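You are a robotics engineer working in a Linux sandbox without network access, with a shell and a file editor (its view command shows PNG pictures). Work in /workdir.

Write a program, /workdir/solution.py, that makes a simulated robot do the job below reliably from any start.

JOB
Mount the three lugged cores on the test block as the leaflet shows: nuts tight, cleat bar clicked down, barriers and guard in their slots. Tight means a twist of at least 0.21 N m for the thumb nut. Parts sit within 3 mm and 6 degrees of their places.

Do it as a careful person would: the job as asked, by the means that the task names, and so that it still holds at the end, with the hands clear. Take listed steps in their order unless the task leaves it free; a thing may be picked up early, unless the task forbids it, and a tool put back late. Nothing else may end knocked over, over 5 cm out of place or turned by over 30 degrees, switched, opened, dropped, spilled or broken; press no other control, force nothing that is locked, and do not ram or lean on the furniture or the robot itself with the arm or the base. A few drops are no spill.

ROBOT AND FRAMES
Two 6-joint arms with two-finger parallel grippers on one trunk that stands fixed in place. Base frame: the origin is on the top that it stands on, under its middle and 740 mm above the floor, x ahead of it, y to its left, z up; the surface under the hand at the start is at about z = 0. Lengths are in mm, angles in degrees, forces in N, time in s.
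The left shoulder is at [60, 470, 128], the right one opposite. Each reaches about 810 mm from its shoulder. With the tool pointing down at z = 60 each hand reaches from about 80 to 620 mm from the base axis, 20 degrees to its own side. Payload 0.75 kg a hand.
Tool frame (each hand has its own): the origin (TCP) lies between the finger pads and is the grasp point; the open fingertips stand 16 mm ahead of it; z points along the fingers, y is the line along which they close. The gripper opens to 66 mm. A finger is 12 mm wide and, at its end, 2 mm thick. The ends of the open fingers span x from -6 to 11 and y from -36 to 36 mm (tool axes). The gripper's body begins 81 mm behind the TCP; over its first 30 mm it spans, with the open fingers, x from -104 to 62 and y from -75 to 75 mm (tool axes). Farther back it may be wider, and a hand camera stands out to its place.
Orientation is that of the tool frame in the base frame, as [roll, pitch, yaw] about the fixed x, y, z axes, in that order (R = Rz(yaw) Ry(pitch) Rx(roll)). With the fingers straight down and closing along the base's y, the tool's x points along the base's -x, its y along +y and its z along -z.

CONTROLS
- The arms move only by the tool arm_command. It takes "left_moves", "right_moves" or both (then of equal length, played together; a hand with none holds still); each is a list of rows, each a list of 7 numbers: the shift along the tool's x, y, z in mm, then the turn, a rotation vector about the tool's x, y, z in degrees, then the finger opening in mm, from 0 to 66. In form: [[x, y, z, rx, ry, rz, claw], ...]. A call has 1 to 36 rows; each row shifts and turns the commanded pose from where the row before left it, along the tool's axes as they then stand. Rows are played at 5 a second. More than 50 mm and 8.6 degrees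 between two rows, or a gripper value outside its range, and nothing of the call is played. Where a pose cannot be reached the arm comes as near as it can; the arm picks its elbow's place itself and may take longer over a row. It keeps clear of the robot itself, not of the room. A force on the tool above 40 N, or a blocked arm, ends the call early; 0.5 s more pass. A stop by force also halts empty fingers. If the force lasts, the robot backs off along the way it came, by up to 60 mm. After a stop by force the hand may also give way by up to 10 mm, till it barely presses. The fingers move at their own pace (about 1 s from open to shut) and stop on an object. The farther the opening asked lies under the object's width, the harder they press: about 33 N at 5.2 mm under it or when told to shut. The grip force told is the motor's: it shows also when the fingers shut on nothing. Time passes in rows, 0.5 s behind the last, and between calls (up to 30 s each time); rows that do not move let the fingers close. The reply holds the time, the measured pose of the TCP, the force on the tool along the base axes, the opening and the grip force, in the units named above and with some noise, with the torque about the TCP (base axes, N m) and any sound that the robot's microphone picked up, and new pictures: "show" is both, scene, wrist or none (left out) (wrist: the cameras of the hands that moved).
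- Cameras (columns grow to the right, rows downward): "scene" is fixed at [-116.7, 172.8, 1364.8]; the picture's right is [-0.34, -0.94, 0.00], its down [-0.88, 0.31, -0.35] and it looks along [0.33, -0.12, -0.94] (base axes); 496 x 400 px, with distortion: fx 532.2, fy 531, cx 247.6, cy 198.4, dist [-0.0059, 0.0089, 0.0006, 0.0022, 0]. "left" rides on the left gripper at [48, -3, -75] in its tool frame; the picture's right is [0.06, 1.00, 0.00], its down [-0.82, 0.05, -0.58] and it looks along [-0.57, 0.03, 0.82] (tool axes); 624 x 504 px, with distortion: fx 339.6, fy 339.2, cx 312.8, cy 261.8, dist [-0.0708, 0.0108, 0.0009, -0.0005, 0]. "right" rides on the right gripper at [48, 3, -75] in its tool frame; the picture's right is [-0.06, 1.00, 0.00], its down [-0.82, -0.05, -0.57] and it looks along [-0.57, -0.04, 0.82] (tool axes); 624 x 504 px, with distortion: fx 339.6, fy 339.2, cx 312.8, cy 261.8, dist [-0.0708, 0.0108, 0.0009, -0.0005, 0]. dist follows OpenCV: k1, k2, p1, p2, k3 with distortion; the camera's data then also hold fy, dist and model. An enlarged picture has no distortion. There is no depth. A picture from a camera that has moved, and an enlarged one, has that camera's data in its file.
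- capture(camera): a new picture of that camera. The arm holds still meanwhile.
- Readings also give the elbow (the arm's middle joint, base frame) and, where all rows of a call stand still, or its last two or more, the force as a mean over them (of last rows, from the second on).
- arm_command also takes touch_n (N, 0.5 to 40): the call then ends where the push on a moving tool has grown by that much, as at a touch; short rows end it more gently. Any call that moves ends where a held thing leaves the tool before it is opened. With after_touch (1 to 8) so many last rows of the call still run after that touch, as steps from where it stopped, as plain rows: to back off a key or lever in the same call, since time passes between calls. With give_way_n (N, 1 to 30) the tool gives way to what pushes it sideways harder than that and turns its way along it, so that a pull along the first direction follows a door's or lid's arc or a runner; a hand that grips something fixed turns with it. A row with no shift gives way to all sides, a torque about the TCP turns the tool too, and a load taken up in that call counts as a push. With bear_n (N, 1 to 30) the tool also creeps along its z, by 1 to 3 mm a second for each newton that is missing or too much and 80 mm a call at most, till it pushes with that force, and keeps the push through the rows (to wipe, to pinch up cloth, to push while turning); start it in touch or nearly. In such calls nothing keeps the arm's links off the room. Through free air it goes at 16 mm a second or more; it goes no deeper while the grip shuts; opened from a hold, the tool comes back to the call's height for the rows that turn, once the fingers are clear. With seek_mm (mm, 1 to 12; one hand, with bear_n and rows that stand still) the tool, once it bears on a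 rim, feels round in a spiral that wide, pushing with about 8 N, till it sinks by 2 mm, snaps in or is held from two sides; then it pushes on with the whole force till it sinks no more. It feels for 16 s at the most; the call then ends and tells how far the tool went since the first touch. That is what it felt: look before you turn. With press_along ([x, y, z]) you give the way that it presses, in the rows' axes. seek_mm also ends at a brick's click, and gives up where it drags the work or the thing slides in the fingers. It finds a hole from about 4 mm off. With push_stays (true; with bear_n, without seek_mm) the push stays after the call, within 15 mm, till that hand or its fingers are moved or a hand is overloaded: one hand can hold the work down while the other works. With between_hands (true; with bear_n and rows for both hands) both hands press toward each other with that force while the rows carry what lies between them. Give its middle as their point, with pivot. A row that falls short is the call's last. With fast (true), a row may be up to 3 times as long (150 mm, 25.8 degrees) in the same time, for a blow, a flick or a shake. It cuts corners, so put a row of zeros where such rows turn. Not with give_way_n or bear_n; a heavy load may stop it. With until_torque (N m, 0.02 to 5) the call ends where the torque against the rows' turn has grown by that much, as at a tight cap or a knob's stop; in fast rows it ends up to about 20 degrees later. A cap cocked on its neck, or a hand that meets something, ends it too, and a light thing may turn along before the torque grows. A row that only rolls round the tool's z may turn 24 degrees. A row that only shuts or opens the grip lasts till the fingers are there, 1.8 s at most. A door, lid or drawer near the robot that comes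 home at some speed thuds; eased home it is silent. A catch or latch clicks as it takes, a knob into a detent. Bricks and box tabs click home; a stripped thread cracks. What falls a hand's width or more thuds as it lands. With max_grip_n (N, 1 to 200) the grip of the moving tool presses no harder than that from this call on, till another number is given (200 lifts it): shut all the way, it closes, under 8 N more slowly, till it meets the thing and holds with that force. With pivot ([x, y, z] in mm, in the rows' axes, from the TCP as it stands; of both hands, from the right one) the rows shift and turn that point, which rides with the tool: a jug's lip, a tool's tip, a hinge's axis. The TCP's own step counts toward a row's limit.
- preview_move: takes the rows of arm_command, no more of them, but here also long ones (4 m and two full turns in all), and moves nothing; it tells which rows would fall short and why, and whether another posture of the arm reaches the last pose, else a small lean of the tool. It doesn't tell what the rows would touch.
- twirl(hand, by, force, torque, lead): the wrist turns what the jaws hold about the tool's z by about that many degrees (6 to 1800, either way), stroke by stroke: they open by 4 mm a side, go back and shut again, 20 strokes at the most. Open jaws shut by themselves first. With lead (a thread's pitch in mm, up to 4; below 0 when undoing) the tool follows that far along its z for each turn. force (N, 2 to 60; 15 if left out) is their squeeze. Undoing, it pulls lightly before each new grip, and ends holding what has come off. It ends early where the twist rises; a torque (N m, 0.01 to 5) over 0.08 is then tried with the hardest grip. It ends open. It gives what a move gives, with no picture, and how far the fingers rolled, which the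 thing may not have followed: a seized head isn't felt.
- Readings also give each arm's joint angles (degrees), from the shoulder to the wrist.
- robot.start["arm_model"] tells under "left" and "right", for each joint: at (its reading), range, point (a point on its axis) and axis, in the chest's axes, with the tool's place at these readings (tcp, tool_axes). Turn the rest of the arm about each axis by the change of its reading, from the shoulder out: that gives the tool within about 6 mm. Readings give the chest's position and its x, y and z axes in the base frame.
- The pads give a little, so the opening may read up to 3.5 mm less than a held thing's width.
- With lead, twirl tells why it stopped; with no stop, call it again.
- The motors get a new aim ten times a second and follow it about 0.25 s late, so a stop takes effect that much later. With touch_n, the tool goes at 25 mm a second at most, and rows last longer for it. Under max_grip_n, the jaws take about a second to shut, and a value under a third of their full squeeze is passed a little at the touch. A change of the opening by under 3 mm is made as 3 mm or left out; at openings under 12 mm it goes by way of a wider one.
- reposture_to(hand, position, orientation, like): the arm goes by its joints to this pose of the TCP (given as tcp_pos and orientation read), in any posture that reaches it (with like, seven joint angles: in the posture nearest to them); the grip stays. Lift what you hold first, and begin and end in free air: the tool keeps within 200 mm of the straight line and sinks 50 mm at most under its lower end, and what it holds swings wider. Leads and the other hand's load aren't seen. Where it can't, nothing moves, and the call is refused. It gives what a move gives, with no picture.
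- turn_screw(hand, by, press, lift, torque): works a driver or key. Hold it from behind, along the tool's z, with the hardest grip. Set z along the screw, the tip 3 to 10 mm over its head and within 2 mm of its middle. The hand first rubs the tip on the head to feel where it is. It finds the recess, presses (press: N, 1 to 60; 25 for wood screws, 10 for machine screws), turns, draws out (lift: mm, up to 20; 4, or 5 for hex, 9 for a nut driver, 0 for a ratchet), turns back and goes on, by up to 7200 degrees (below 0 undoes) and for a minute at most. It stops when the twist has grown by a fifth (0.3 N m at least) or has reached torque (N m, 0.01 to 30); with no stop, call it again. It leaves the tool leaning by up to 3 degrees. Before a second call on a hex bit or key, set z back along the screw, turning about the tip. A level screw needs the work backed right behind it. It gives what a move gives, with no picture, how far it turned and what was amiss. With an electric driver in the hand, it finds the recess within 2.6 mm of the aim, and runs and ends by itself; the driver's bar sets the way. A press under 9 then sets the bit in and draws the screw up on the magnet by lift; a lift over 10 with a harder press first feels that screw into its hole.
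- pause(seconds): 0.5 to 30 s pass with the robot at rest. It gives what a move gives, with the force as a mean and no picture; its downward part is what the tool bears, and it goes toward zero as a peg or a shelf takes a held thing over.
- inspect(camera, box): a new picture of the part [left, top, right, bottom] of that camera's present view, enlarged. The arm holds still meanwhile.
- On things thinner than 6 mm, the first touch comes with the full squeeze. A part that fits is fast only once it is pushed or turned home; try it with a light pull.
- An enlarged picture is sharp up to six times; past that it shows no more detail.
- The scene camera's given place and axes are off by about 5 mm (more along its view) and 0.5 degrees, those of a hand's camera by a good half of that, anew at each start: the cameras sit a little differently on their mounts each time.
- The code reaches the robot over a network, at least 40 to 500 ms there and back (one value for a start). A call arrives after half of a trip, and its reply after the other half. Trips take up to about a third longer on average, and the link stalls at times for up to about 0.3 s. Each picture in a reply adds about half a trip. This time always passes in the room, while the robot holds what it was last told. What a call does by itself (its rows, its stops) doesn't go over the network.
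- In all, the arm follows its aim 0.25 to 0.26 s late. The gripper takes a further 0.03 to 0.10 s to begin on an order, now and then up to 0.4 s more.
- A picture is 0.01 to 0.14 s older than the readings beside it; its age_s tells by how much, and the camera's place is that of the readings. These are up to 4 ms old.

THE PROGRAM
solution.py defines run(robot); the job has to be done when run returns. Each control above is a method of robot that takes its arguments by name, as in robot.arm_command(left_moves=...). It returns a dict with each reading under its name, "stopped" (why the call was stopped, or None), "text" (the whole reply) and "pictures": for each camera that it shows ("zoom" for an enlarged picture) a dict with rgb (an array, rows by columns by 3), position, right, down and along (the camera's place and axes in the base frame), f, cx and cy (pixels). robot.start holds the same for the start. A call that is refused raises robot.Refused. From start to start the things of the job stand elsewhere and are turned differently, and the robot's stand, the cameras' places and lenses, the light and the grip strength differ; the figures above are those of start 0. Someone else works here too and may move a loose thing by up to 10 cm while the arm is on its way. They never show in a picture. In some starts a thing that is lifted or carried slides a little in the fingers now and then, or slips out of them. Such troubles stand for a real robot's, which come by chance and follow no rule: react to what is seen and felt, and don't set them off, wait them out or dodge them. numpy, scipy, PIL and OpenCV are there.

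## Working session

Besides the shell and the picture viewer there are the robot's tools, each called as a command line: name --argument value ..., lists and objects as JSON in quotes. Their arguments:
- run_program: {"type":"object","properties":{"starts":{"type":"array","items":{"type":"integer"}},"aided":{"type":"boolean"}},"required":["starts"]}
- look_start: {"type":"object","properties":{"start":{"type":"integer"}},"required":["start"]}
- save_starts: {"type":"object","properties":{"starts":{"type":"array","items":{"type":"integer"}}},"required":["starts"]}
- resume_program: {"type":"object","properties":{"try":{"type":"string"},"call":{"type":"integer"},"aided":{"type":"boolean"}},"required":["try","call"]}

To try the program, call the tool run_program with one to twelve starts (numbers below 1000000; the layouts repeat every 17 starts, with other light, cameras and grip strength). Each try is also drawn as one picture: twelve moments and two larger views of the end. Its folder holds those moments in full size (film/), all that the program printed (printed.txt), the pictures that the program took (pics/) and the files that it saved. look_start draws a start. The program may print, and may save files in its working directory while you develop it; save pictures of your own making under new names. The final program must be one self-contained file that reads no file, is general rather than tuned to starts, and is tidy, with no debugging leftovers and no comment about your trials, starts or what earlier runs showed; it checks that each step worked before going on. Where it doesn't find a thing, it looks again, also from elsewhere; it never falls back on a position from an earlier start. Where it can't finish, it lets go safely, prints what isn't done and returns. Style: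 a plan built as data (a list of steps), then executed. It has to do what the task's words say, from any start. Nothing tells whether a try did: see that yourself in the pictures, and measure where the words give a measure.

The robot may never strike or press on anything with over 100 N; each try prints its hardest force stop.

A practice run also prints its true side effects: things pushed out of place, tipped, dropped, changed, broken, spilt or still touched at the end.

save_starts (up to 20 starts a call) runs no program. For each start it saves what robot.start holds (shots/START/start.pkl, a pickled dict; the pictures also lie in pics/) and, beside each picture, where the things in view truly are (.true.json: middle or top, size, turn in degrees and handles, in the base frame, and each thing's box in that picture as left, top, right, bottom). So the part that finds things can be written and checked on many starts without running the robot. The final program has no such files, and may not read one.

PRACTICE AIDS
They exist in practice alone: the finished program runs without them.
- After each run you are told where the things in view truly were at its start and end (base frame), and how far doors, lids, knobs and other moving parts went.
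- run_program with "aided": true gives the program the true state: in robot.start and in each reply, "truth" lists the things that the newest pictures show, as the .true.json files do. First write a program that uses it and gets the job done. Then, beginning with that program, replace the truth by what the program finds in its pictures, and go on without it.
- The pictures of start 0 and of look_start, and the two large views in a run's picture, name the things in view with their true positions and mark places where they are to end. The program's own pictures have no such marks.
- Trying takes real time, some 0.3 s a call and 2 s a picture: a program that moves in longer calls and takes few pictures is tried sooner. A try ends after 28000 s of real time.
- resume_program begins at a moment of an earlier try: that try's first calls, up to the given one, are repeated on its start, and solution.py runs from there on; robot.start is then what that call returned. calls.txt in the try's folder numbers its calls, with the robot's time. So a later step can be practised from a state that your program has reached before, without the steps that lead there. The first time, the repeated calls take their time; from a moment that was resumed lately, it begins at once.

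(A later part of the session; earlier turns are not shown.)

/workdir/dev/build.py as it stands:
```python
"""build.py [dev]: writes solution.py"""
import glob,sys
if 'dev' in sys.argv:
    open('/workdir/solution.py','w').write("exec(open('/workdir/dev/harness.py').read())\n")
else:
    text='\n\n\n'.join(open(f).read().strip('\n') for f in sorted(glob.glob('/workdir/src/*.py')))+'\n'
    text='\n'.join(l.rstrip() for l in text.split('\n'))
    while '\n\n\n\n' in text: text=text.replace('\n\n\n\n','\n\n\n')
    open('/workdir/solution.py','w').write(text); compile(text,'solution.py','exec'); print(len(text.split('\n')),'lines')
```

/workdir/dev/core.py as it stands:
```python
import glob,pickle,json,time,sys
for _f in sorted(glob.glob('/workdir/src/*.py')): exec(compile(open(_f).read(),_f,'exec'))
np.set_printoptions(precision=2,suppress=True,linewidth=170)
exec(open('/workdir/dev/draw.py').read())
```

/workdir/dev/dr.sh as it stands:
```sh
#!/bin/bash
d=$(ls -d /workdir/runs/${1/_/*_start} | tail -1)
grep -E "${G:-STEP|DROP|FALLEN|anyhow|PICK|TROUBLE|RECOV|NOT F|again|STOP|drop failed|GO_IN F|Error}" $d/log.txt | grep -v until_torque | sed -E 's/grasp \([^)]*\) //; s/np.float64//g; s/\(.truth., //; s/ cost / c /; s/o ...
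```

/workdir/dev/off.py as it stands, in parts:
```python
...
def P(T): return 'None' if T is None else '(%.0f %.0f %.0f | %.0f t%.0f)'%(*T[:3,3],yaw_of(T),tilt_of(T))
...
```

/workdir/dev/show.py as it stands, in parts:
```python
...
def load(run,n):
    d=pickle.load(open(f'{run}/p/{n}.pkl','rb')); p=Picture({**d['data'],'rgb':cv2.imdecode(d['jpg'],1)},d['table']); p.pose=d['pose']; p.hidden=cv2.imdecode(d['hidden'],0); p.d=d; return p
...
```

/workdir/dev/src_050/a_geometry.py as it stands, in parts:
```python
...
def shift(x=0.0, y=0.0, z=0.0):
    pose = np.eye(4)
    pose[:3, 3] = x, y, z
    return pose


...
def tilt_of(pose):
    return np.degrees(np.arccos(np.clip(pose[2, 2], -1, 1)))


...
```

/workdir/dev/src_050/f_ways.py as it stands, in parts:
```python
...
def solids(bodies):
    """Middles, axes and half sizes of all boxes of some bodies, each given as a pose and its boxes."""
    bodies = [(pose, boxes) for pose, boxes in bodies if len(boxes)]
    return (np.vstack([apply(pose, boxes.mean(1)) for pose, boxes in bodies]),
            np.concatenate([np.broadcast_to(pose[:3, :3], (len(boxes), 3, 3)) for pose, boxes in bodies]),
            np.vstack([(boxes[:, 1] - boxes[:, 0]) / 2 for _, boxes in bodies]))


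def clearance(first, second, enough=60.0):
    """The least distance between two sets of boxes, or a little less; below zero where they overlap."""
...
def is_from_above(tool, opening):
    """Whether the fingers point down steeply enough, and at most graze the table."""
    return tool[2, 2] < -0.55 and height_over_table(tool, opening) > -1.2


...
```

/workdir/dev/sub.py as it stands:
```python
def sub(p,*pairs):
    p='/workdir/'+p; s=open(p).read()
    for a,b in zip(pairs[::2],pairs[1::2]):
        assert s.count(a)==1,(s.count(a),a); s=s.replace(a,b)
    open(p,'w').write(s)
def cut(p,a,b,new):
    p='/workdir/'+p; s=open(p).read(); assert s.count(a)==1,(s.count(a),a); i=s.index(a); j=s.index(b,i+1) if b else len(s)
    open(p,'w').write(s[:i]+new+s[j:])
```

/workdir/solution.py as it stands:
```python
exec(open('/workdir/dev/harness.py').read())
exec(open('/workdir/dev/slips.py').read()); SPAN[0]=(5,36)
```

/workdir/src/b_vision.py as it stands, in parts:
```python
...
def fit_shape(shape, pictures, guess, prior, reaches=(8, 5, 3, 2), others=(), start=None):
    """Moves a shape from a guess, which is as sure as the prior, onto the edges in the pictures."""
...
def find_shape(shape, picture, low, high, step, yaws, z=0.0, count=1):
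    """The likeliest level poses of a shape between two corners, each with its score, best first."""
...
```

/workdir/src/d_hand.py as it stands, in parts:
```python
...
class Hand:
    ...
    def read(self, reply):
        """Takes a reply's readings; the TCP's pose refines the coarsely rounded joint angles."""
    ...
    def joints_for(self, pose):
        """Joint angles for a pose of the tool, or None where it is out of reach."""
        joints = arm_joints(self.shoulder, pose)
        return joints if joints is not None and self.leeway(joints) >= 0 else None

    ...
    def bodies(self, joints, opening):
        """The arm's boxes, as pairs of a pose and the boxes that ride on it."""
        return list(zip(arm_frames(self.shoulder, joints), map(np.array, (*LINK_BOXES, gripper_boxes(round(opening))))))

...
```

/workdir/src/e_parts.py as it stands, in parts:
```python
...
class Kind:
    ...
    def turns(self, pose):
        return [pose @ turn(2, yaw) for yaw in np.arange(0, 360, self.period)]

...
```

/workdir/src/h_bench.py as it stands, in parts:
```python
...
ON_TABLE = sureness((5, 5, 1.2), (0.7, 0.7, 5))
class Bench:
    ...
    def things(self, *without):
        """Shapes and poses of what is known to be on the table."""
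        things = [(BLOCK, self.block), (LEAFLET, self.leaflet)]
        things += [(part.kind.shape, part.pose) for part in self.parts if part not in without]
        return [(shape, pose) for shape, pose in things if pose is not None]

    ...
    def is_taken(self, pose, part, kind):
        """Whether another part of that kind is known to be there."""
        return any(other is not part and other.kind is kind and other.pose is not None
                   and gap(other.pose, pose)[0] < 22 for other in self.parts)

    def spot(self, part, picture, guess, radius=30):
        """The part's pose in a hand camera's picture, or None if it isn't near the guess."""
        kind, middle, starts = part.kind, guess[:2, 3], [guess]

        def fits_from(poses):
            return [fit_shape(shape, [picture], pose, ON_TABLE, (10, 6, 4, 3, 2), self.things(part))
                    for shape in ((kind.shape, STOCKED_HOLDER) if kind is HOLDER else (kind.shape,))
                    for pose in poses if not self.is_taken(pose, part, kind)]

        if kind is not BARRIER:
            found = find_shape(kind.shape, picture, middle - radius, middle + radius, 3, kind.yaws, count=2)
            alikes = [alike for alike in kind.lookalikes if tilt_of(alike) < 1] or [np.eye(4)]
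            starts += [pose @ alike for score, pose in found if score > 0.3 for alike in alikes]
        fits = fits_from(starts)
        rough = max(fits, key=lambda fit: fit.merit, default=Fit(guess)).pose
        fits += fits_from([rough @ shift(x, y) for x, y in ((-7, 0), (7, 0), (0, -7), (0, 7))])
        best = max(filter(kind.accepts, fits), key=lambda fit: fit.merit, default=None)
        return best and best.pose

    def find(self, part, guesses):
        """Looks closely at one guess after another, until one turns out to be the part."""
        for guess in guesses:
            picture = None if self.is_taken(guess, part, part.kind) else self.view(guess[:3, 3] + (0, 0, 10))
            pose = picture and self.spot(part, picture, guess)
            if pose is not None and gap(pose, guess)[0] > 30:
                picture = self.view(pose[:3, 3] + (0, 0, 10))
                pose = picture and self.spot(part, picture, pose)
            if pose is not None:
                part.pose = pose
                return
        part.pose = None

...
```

```bash
cd /workdir && python3 - <<'EOF'
exec(open('/workdir/dev/sub.py').read())
cut('src/h_bench.py','''    def spot(self, part''','''    def find(self, part''','''    def spot(self, part, picture, guess, radius=30):
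        """The part's pose in a hand camera's picture, or None if it isn't near the guess."""
        kind, middle = part.kind, guess[:2, 3]

        def fits_from(starts):
            return [fit_shape(shape, [picture], start, ON_TABLE, (10, 6, 4, 3, 2), self.things(part))
                    for shape in ((kind.shape, STOCKED_HOLDER) if kind is HOLDER else (kind.shape,))
                    for start in starts if not self.is_taken(start, part, kind)]

        fits = fits_from([guess])
        if kind is not BARRIER:
            found = find_shape(kind.shape, picture, middle - radius, middle + radius, 3, kind.yaws, count=2)
            alikes = [alike for alike in kind.lookalikes if tilt_of(alike) < 1] or [np.eye(4)]
            fits += fits_from([pose @ alike for score, pose in found if score > 0.3 for alike in alikes])
            rough = max(fits, key=lambda fit: fit.merit, default=Fit(guess)).pose
            fits += fits_from([rough @ shift(x, y) for x, y in ((-7, 0), (7, 0), (0, -7), (0, 7))])
        best = max(filter(kind.accepts, fits), key=lambda fit: fit.merit, default=None)
        return best and best.pose

''')
EOF
python3 -c "
import pickle
for o in pickle.load(open('/tmp/respot.pkl','rb')):
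    if o[0]=='core' and not o[4] and o[6]>.45 and o[7]>40: print(o)
"; cat src/i_routes.py src/f_ways.py
```

```text
('core', '/049_start115', 79, False, False, 0.4482758620689655, 0.48148148148148145, 54, (np.float64(7.005563623468958), np.float64(0.1036185115720033)))
('core', '/056_start212', 185, False, False, 0.7053571428571429, 0.7232142857142857, 112, (np.float64(0.8372988589421403), np.float64(0.4726656487032849)))
('core', '/056_start212', 187, False, False, 0.6875, 0.7232142857142857, 112, (np.float64(0.6997217152519959), np.float64(0.45330810409634525)))
('core', '/058_start230', 99, False, False, 0.4036697247706422, 0.63, 100, (np.float64(15.672340076991938), np.float64(0.179546099830063)))
# --------------------------------------------------------------------------------------- routes

RELAY_COST = 1.6


@dataclass
class Leg:
    """One carry of a part by one hand."""
    hand: Hand
    grasp: Grasp
    pick: Reach
    drop: Reach
    last: bool = True

    @property
    def cost(self):
        return self.pick.cost + self.drop.cost


def resting(part):
    """The pose of a part; if it was measured as about flat on the table, put exactly so."""
    flat = abs(part.pose[2, 3]) < 4 and not part.fallen
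    return level(*part.pose[:2, 3], 0, yaw_of(part.pose)) if flat else part.pose


def reaches_at(part, place, holds, obstacles):
    """For each hand and grasp that can get at the part at a place, how it does so."""
    rated = {(hand, grasp): best_reach(hand, part.kind, grasp, place, obstacles, LIFT) for hand, grasp in holds}
    for hold, reach in rated.items():
        reach.cost += (hold[1].cost + part.failed_holds.count(hold)) / 2
    return {hold: reach for hold, reach in rated.items() if reach.cost < np.inf}


def least_cost(reaches):
    return min((reach.cost for reach in reaches.values()), default=np.inf)


def likeliest(reaches, count=5):
    """The best few holds of each hand."""
    ranked = sorted(reaches, key=lambda hold: reaches[hold].cost)
    return [hold for i, hold in enumerate(ranked) if sum(other[0] is hold[0] for other in ranked[:i]) < count]


def cheapest(picks, drops):
    return min((Leg(*hold, picks[hold], drops[hold]) for hold in picks if hold in drops),
               key=lambda leg: leg.cost, default=None)


def and_above(pose, boxes):
    """A body, and the space that it passes through when it is lifted."""
    return [(shift(z=z) @ pose, boxes) for z in (0, 35, 70)]


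def free_places(bench, part, obstacles, rest=np.eye(4)):
    """Costs and places for putting a part down for a while: a barrier on edge in a slot, all else on the table."""
    if part.kind is BARRIER and abs(rest[2, 0]) < 0.5:
        yaws = (0, 180) if rest[2, 2] < 0.5 else (0,)
        return [(0, slot @ turn(2, yaw) @ rest) for slot in bench.block_slots() for yaw in yaws
                if not bench.is_taken(slot, part if part.fallen else None, BARRIER)]
    bulk, places = part.kind.shape.outer_box, []
    yaws = np.arange(0, part.kind.period if rest[2, 2] > 0.99 else 360, 30)
    for x, y, yaw in grid(np.arange(130, 470, 40), np.arange(-520, 521, 40), yaws):
        place = level(x, y, 0, yaw) @ rest
        if np.all(abs(apply(place, corners_of(bulk))[..., :2]) < (485, 560)):
            room = clearance(solids(and_above(place, bulk)), obstacles, 90)
            if room > 12:
                crowded = ramp(room, 25 + 0.6 * bulk[..., 2].max() + 30 * part.fallen, 12)
                places.append((gap(place, part.pose)[0] / 1000 + 1.5 * crowded, place))
    return sorted(places, key=lambda item: item[0])


def holds_at(part, spots, holds, obstacles):
    """The holds that will do at one of a few slots, or somewhere on the open table."""
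    if len(spots) < 20:
        return {hold for _, spot in spots for hold in reaches_at(part, spot, holds, obstacles)}
    places = part.kind.turns(spots[0][1])
    return {(hand, grasp) for hand, grasp in holds
            if any(is_from_above(place @ grasp.pose, grasp.width + 8) for place in places)}


def righting_leg(bench, part, keep_clear, as_it_fell):
    """The carry that leaves a fallen part most nearly upright, at a place where it can be turned on.

    One that fell close to other things is first taken out by the surest hold.
    """
    obstacles, taken = bench.obstacles(part), bench.obstacles(part, also=[(bench.block, WORK_ROOM), *keep_clear])
    holds, better = list(itertools.product(bench.hands, part.kind.fallen.grasps)), []
    picks = reaches_at(part, part.pose, holds, obstacles)
    for reach in picks.values():
        reach.cost += 3 * (1 + reach.tool[2, 2])
    if as_it_fell and clearance(solids([(part.pose, part.kind.shape.outer_box)]), obstacles) < 12:
        picks = {hold: reach for hold, reach in picks.items() if reach.cost < least_cost(picks) + 0.8}
    for rest in part.kind.fallen.rests if picks else ():
        spots = free_places(bench, part, taken, shift(z=2 * (0.1 < abs(rest[2, 2]) < 0.99)) @ rest)
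        usable, legs = holds_at(part, spots, holds, obstacles), []
        firsts = likeliest({hold: picks[hold] for hold in picks if hold in usable}, 12)
        onward = next((usable & earlier for earlier in better if usable & earlier), ())
        for cost, spot in spots[:900] if firsts else ():
            leg = cheapest(picks, reaches_at(part, spot, firsts, obstacles))
            if leg and onward:
                cost += least_cost(reaches_at(part, spot, onward, obstacles))
            if leg and cost < np.inf:
                legs.append((cost + leg.cost, leg))
            if len(legs) == 25:
                break
        if legs:
            return replace(min(legs, key=lambda item: item[0])[1], last=False)
        better.append(usable)
    raise Trouble(f"neither hand can get at the fallen {part.kind.name}", patience=2)


def next_leg(bench, part, place, keep_clear):
    """The first carry on the best route to a place, or with no place given, to any free one."""
    obstacles, holds = bench.obstacles(part), list(itertools.product(bench.hands, part.kind.grasps))
    taken = bench.obstacles(part, also=[(bench.block, WORK_ROOM), *keep_clear])
    picks = reaches_at(part, resting(part), holds, obstacles)
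    drops = {} if place is None else reaches_at(part, place, [h for h in holds if h[1].cost < ROUGH], obstacles)
    best = cheapest(picks, drops)
    least, firsts, seconds = best.cost if best else np.inf, likeliest(picks), likeliest(drops)
    bound = sum(min((reach.cost + grasp.cost / 2 for (_, grasp), reach in reaches.items()), default=np.inf)
                for reaches in ([picks] if place is None else [picks, drops]))
    if least <= bound + RELAY_COST + 0.3:
        firsts = []
    for rest, spot in free_places(bench, part, taken) if firsts else ():
        rest += RELAY_COST
        if least <= bound + rest + 0.3:
            break
        if place is not None:
            second = cheapest(reaches_at(part, spot, seconds, obstacles), drops)
            rest += second.cost if second else np.inf
        first = cheapest(picks, reaches_at(part, spot, firsts, obstacles)) if rest < least else None
        if first and first.cost + rest < least:
            best, least, first.last = first, first.cost + rest, place is None
    if best is None:
        raise Trouble(f"neither hand can bring the {part.kind.name} there", patience=2)
    return best


def in_the_way_of(bench, part):
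    """A loose part that overhangs this one, or lies too close for the fingers to get at it well, if there is any."""
    grasps, worth = (part.kind.fallen.grasps, 10) if part.fallen else (part.kind.grasps, RELAY_COST - 0.8)
    holds = list(itertools.product(bench.hands, grasps))

    def cost(*without):
        return least_cost(reaches_at(part, resting(part), holds, bench.obstacles(part, *without)))

    near = [other for other in bench.movable() if other is not part and gap(other.pose, part.pose)[0] < 230]
    lifted = solids(and_above(part.pose, part.kind.shape.boxes)[1:])
    for other in near:
        if clearance(lifted, solids([(other.pose, other.kind.shape.boxes)])) < 0:
            return other
    costs = {None: cost()}
    if costs[None] > worth:
        costs.update({other: cost(other) + worth for other in near})
    return min(costs, key=costs.get)
# ---------------------------------------------------------------------------------- finding ways

def solids(bodies):
    """Middles, axes and half sizes of all boxes of some bodies, each given as a pose and its boxes."""
    bodies = [(pose, boxes) for pose, boxes in bodies if len(boxes)]
    return (np.vstack([apply(pose, boxes.mean(1)) for pose, boxes in bodies]),
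            np.concatenate([np.broadcast_to(pose[:3, :3], (len(boxes), 3, 3)) for pose, boxes in bodies]),
            np.vstack([(boxes[:, 1] - boxes[:, 0]) / 2 for _, boxes in bodies]))


def clearance(first, second, enough=60.0):
    """The least distance between two sets of boxes, or a little less; below zero where they overlap."""
    (middles, axes, halves), (other_middles, other_axes, other_halves) = first, second
    apart = other_middles - middles[:, None]
    sizes = np.linalg.norm(halves, axis=1)[:, None] + np.linalg.norm(other_halves, axis=1)
    i, j = np.nonzero(np.linalg.norm(apart, axis=2) < sizes + enough)
    cosines = abs(axes[i].transpose(0, 2, 1) @ other_axes[j])
    apart, halves, other_halves = apart[i, j, None], halves[i], other_halves[j]
    gaps = np.stack([abs(apart @ axes[i])[:, 0] - halves - (cosines @ other_halves[..., None])[..., 0],
                     abs(apart @ other_axes[j])[:, 0] - other_halves - (halves[:, None] @ cosines)[:, 0]])
    return (np.linalg.norm(np.maximum(gaps, 0), axis=2) + np.minimum(gaps.max(2), 0)).max(0).min(initial=enough)


@cache
def gripper_corners(opening):
    fingers = [finger_corners(opening, side) for side in (-1, 1)]
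    return np.vstack([*fingers, *corners_of(gripper_boxes(opening)[:4] + [[-3], [3]])])


def height_over_table(tool, opening):
    """How far the gripper's lowest corner is above the table."""
    return apply(tool, gripper_corners(round(opening)))[:, 2].min()


def is_from_above(tool, opening):
    """Whether the fingers point down steeply enough, and at most graze the table."""
    return tool[2, 2] < -0.55 and height_over_table(tool, opening) > -1.2


def room_at_base(hand, joints):
    """How far the gripper is from the space that the robot keeps free round the arm's own base."""
    corners = apply(hand.pose_at(joints - hand.offsets), corners_of(gripper_boxes(OPEN)))
    x, y, z = (corners - hand.shoulder * (1, 1, 0)).T
    return np.hypot(np.maximum(np.hypot(x, y) - 80, 0), np.maximum(z - 70, 0)).min() - 27


def room_at(hand, joints, obstacles):
    """The clearance of the forearm, the gripper and what it holds, the table included."""
    bodies = hand.bodies(joints, hand.width)[2:]
    tool = bodies[-1][0]
    lowest = height_over_table(tool, hand.width)
    if hand.held:
        part, hold = hand.held
        bodies.append((tool @ hold, part.kind.shape.bulk))
        lowest = min(lowest, apply(tool @ hold, corners_of(part.kind.shape.bulk))[..., 2].min())
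    return min(clearance(solids(bodies), obstacles), lowest, room_at_base(hand, joints) + 12)


def drawn_in(hand, joints, height, radius):
    """The same posture of the hand, raised to a height and drawn toward the shoulder as needed."""
    pose = hand.pose_at(joints)
    pose[2, 3] = max(pose[2, 3], height)
    outward = turn(2, joints[0])[:3, 0]
    first = max((pose[:3, 3] - hand.shoulder) @ outward - radius, 0)
    for back in np.arange(first, first + 300, 20):
        found = hand.joints_for(shift(*-back * outward) @ pose)
        if found is not None:
            return found
    return joints


def find_way(hand, goal, obstacles):
    """Joint angles along the shortest clear way to a posture, spaced closely where room is tight."""
    levers, start, ways = np.array([9, 9, 7, 4, 4, 2.2]), hand.joints, []
    for height, radius in itertools.product((0, 110, 150, 190, 240, 300), (900, 450, 350, 270)):
        stops = [start, drawn_in(hand, start, height, radius), drawn_in(hand, goal, height, radius), goal]
        legs = [np.linspace(a, b, int(np.max(abs(b - a) * levers) / 9) + 2)[1:] for a, b in itertools.pairwise(stops)
                if not np.allclose(a, b)]
        ways.append(np.vstack(legs or [goal]))
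    ends, best = [room_at(hand, joints, obstacles) for joints in (start, goal)], (-np.inf, None, None)
    for way in sorted(ways, key=len):
        steps = np.arange(len(way))
        need = np.minimum(np.minimum(ends[0] + 1.5 * steps, ends[1] + 1.5 * steps[::-1]) - 1, 28)
        rooms = []
        for joints, wanted in zip(way, need):
            rooms.append(room_at(hand, joints, obstacles))
            if rooms[-1] - wanted <= best[0]:
                break
        else:
            best = (np.min(rooms - need), way, np.array(rooms))
            if best[0] >= 0:
                break
    _, way, rooms = best
    if rooms.min() < min(*ends, 4) - 2:
        raise Trouble(f"the {hand.side} arm has no clear way")
    speeds = np.minimum(np.clip(rooms / 14, 1, 4), 1 + np.minimum(np.arange(len(way)), np.arange(len(way))[::-1]) / 3)
    times = np.cumsum(1 / speeds)
    ticks = np.linspace(0, times[-1], int(times[-1]) + 1)[1:]
    return np.array([np.interp(ticks, times, angles) for angles in way.T]).T


@dataclass
class Reach:
    """A hand at a part's place: the part's pose, the tool's, and the opening that has room there."""
    cost: float
    place: np.ndarray = None
    tool: np.ndarray = None
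    opening: float = OPEN


def rate_reach(hand, grasp, place, obstacles, lift):
    """How well a hand can come straight down to hold a part at a place, and go up again."""
    tool = place @ grasp.pose
    if not is_from_above(tool, grasp.width):
        return Reach(np.inf)
    postures = [hand.joints_for(shift(z=height) @ tool) for height in (0, lift)]
    if any(joints is None for joints in postures):
        return Reach(np.inf)
    at_base = min(room_at_base(hand, joints) for joints in postures)
    if at_base < -13:
        return Reach(np.inf)
    leeways = [min(hand.leeway(joints), (170 - abs(joints[5])) / 3) for joints in postures]
    strain = (2 * ramp(min(leeways), 7, 0) ** 2 + 2.5 * ramp(postures[0][2], 75, 25) ** 2 + abs(postures[0][5]) / 900
              + 4 * abs(tool[2, 1]) + 11 * ramp(at_base, 8, -13) ** 2)
    options = []
    for spare, cost in ((22, 0), (14, 0.15), (8, 0.5)):
        opening = min(grasp.width + spare, OPEN)
        arms = [hand.bodies(joints, opening) for joints in postures]
        room = min(min(clearance(solids(arm[2:]), obstacles), clearance(solids(arm[4:]), solids(arm[:2])) - 22)
                   for arm in arms)
        if room > -2 and is_from_above(tool, opening):
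            cost += (2 * ramp(room, 14, 0) ** 2 + 6 * ramp(room, 0, -2)
                     + 2 * ramp(height_over_table(tool, opening), 1, -1.2))
            options.append(Reach(strain + cost, place, tool, opening))
        if room > 14 and options:
            break
    return min(options, key=lambda reach: reach.cost, default=Reach(np.inf))


def best_reach(hand, kind, grasp, place, obstacles, lift):
    return min((rate_reach(hand, grasp, turned, obstacles, lift) for turned in kind.turns(place)),
               key=lambda reach: reach.cost)
```

```bash
cd /workdir && G="STEP|DROP|FALLEN|PICK|TROUBLE|STOP|STATE" W=170 N=30 dev/dr.sh 058_230 800 1000; echo; G="STEP|DROP|FALLEN|PICK|TROUBLE|STOP|STATE" W=170 N=60 dev/dr.sh 058_232 560 1300
```

```text
802 DROP cleat bar (467 -287 33 | 77 t0.1)
803 TROUBLE in pick_up : the cleat bar slipped out of the fingers
804 STEP cleat bar clicked down
813 FALLEN cleat bar (456 -285 16.0) -> (471 -289 -0 | 79 t0.4) False [474.0, -294.0, 12.0], 0
813 PICK cleat bar right c 0 0 (471 -289 0 | 79 t0.0) -> (259 1 50 | 90 t0.0) 
848 STATE 7
848 STEP barrier between red and yellow
850 PICK barrier right c 0 2 (363 -178 12 | -92 t1.0) -> (364 40 12 | 90 t0.0) 
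864 DROP barrier (381 -130 99 | -53 t10.2)
865 TROUBLE in move : the barrier slipped out of the fingers
866 STEP barrier between red and yellow
875 FALLEN barrier (364 -252 16.0) -> None True [([504.0, -85.0, 2.0], 90), ([364.0, -242.0, 42.0], 0)])
881 FALLEN barrier (488 -70 16.0) -> (529 -75 2 | -168 t89.0) True [504.0, -85.0, 2.0], 90
881 STATE b881
881 TROUBLE in bring : neither hand can get at the fallen barrier
881 STEP barrier between red and yellow
884 STATE b884
884 TROUBLE in bring : neither hand can get at the fallen barrier

562 PICK blue core left c 0 0 (461 514 0 | -107 t0.0) -> (315 24 32 | -89 t0.0) 
578 DROP blue core (458 200 138 | -96 t0.5)
579 TROUBLE in move : the blue core slipped out of the fingers
580 STEP blue core on its stud
603 FALLEN blue core (404 340 16.0) -> (424 319 9 | -148 t67.7) True [412.0, 315.0, 10.0], 90
603 STATE b603
603 PICK blue core left c 4 4 (424 319 9 | -148 t67.7) -> (330 440 -0 | -30 t0.0) RELAY
634 FALLEN blue core (337 440 12.3) -> (331 444 0 | -29 t0.3) False [329.0, 444.0, 9.0], 0
634 PICK blue core left c 0 0 (331 444 0 | -29 t0.0) -> (315 24 32 | -89 t0.0) 
669 STATE 3
669 STEP thumb nut tight on the red core
694 FALLEN guard (542 317 16.0) -> None False [([505.0, 330.0, 35.0], 90)])
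701 FALLEN guard (584 240 16.0) -> None False [([505.0, 330.0, 35.0], 90)])
715 FALLEN guard (509 332 37.1) -> (464 341 35 | 77 t89.7) True [505.0, 330.0, 35.0], 90
715 FALLEN guard (619 216 16.0) -> (464 341 35 | 77 t89.7) True [505.0, 330.0, 35.0], 90
717 PICK thumb nut left c 1 1 (496 -71 0 | -56 t0.0) -> (377 174 43 | -5 t0.0) 
732 DROP thumb nut (485 -39 63 | -47 t4.2)
733 TROUBLE in move : the thumb nut slipped out of the fingers
734 STEP thumb nut tight on the red core
757 FALLEN barrier (611 218 16.0) -> None False [([372.0, -120.0, 42.0], 0), ([377.0, -180.0, 42.0], 0)])
764 FALLEN thumb nut (502 -68 16.0) -> (501 -69 0 | -38 t1.5) False [494.0, -68.0, 9.0], 0
767 PICK thumb nut left c 2 1 (501 -69 0 | -44 t0.0) -> (377 174 43 | -5 t0.0) 
876 STATE 4
876 STEP thumb nut tight on the yellow core
899 FALLEN barrier (611 219 16.0) -> None False [([372.0, -120.0, 42.0], 0), ([377.0, -180.0, 42.0], 0)])
901 PICK thumb nut right c 0 1 (168 -168 0 | 65 t0.0) -> (377 99 43 | -155 t0.0) 
917 DROP thumb nut (268 -35 108 | 126 t22.9)
918 TROUBLE in move : the thumb nut slipped out of the fingers
919 STEP thumb nut tight on the yellow core
942 FALLEN barrier (610 218 16.0) -> None False [([372.0, -120.0, 42.0], 0), ([377.0, -180.0, 42.0], 0)])
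949 FALLEN thumb nut (188 61 16.0) -> (188 58 18 | 27 t178.3) True [180.0, 61.0, 9.0], 180
952 STATE b952
952 PICK thumb nut left c 2 0 (188 58 18 | 57 t178.3) -> (210 -111 14 | 90 t90.0) RELAY
979 FALLEN thumb nut (209 -119 14.5) -> (211 -106 14 | 106 t90.1) True [204.0, -115.0, 13.0], 90
979 PICK thumb nut right c 0 0 (211 -106 14 | -91 t90.1) -> (210 -120 0 | 138 t0.0) RELAY
1010 FALLEN thumb nut (210 -120 9.3) -> (209 -121 0 | -48 t0.5) False [203.0, -120.0, 9.0], 0
1010 PICK thumb nut left c 1 0 (209 -121 0 | -120 t0.0) -> (377 99 43 | -11 t0.0) 
1117 STATE 5
1117 STEP thumb nut tight on the blue core
1140 FALLEN barrier (611 218 16.0) -> None False [([372.0, -120.0, 42.0], 0), ([377.0, -180.0, 42.0], 0)])
1142 PICK thumb nut right c 0 0 (312 -252 0 | 40 t0.0) -> (378 24 43 | 18 t0.0) 
1160 DROP thumb nut (376 26 83 | 18 t0.2)
1162 TROUBLE in bring : the thumb nut slipped out of the fingers
1162 STEP thumb nut tight on the blue core
1185 FALLEN barrier (611 218 16.0) -> None False [([372.0, -120.0, 42.0], 0), ([377.0, -180.0, 42.0], 0)])
1198 FALLEN thumb nut (308 69 25.8) -> (310 59 26 | -2 t91.3) True [301.0, 70.0, 25.0], 90
1198 FALLEN thumb nut (392 97 16.0) -> (310 59 26 | -2 t91.3) True [301.0, 70.0, 25.0], 90
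1198 STATE b1198
1198 TROUBLE in bring : neither hand can get at the fallen thumb nut
1198 STEP thumb nut tight on the blue core
1221 FALLEN barrier (612 217 16.0) -> None False [([372.0, -120.0, 42.0], 0), ([377.0, -180.0, 42.0], 0)])
1221 STATE b1221
1221 TROUBLE in bring : neither hand can get at the fallen thumb nut
```

```bash
cd /workdir/dev && cat > t22.py <<'EOF'
from off import *
import collections,off
def why2(hand,grasp,place,b,part):
    tool=place@grasp.pose
    if not is_from_above(tool,grasp.width): return 'notabove'
    ps=[hand.joints_for(shift(z=h)@tool) for h in (0,LIFT)]
    if any(j is None for j in ps): return 'far'
    op=min(grasp.width+8,OPEN); arms=[hand.bodies(j,op) for j in ps]
    names={id(BLOCK):'block',id(LEAFLET):'leaflet',**{id(k.shape):k.name for k in KINDS}}
    c,n=min((min(clearance(solids(a[2:]),solids([(T,s.bulk)])) for a in arms),names[id(s)]) for s,T in b.things(part))
    if c<=-2: return '%s %d'%(n,5*round(c/5))
    return 'ok?'
for st in sys.argv[1:]:
    b=load(st); part=[p for p in b.parts if p.fallen and p.pose is not None and not p.mounted]
    for p in part:
        print(p.kind.name,P(p.pose),'block',P(b.block),'leaflet',P(b.leaflet))
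        for h in b.hands:
            print(h.side,collections.Counter(why2(h,g,T,b,p) for g in p.kind.fallen.grasps for T in p.kind.turns(p.pose)).most_common())
EOF
python3 t22.py 058_start230/state_b881.pkl 058_start232/state_b1198.pkl; python3 show.py 058_230 877 879 881 n=3 raw=1; ls ../runs/058_start230/p | sort -n | tail -12 | tr '\n' ' '
```

```text
barrier (529 -75 2 | -169 t89) block (320 2 0 | -90 t0) leaflet (638 15 0 | -90 t0)
left [('notabove', 1572), ('far', 326), ('leaflet -15', 12), ('leaflet -10', 8), ('leaflet -20', 2)]
right [('notabove', 1572), ('far', 190), ('leaflet -15', 72), ('leaflet -20', 42), ('leaflet -25', 18), ('leaflet -10', 18), ('leaflet -30', 8)]
guard (464 342 35 | 78 t90) block (333 99 0 | -90 t0) leaflet (651 91 0 | -89 t0)
left [('notabove', 202), ('ok?', 33), ('far', 26), ('leaflet -40', 2), ('leaflet -15', 1)]
right [('notabove', 202), ('far', 62)]
thumb nut (310 60 27 | -3 t91) block (333 99 0 | -90 t0) leaflet (651 91 0 | -89 t0)
left [('notabove', 12654), ('far', 817), ('block -20', 180), ('yellow core -20', 149), ('yellow core -15', 126), ('block -10', 98), ('block -15', 94), ('block -5', 92), ('thumb nut -20', 72), ('yellow core -10', 68), ('thumb nut -15', 52), ('block -25', 42), ('yellow core -25', 34), ('yellow core -5', 30), ('thumb nut -10', 26), ('blue core -25', 26), ('red core -25', 16), ('blue core -20', 16), ('blue core -5', 16), ('blue core -10', 10), ('blue core -30', 6), ('thumb nut -5', 4), ('holder -25', 4), ('blue core -15', 4), ('thumb nut -25', 2), ('holder -20', 2)]
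right [('notabove', 12654), ('far', 1224), ('block -20', 120), ('blue core -15', 114), ('block -25', 102), ('block -15', 94), ('block -10', 86), ('blue core -20', 84), ('blue core -10', 54), ('block -5', 40), ('blue core -25', 38), ('blue core -5', 14), ('blue core -30', 8), ('yellow core -10', 6), ('yellow core -5', 2)]
832.pkl 844.pkl 848.pkl 852.pkl 854.pkl 863.pkl 870.pkl 872.pkl 875.pkl 877.pkl 879.pkl 881.pkl 
```

```bash
cd /workdir && python3 dev/build.py dev && cat solution.py && cat dev/sm.py && cd dev && python3 -c "from off import *; print('loads')"
```

```text
exec(open('/workdir/dev/harness.py').read())
"""sm.py RUN : one line per step"""
import sys,glob,re
for d in sorted(glob.glob(f'/workdir/runs/{sys.argv[1].replace("_","*_start")}'+('' if '_' in sys.argv[1] else '_start*')),key=lambda s:int(s.split('start')[-1])):
    out=[];cur=''
    for l in open(d+'/log.txt'):
        n,t=re.match(r'\[(\d+) (\d+)\]',l).groups() if l[0]=='[' else ('','')
        b=l.split(']',1)[-1].strip()
        if b.startswith('STEP'):
            nm=b.split()[1] if 'nut' not in b else 'nut'; out.append(f'|{nm[:4]}@{n}')
        elif b.startswith('PICK'): out.append(('L' if ' left ' in b else 'R')+('r' if 'RELAY' in b else ''))
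        elif b.startswith('GO_IN'): out[-1]+='+' if 'True' in b else '-'
        elif b.startswith('TIGHTEN'): out.append('T')
        elif b.startswith('TROUBLE'): out.append(f'<{n}:'+b.split(':',1)[1].strip()[:44]+'>')
        elif b.startswith('CHECK'):
            v=[float(x) for x in re.search(r'\((.*?)\)',b).group(1).split()]
            if 'nut' not in b and (max(map(abs,v[:3]))>1.9 or max(map(abs,v[3:]))>2.5): out.append('chk'+re.search(r'\(.*?\)',b).group(0))
        elif 'STOP' in b and 'until_torque' not in b: out.append(f'[STOP{n}]')
        elif 'heard' in b and 'snap' not in b: out.append(f'[{n} '+b[b.index('heard'):][:20]+']')
        elif b.startswith('Traceback'): out.append('CRASH')
    print(d.split('/')[-1],' '.join(out)[:int(sys.argv[2]) if len(sys.argv)>2 else 900])
loads
```

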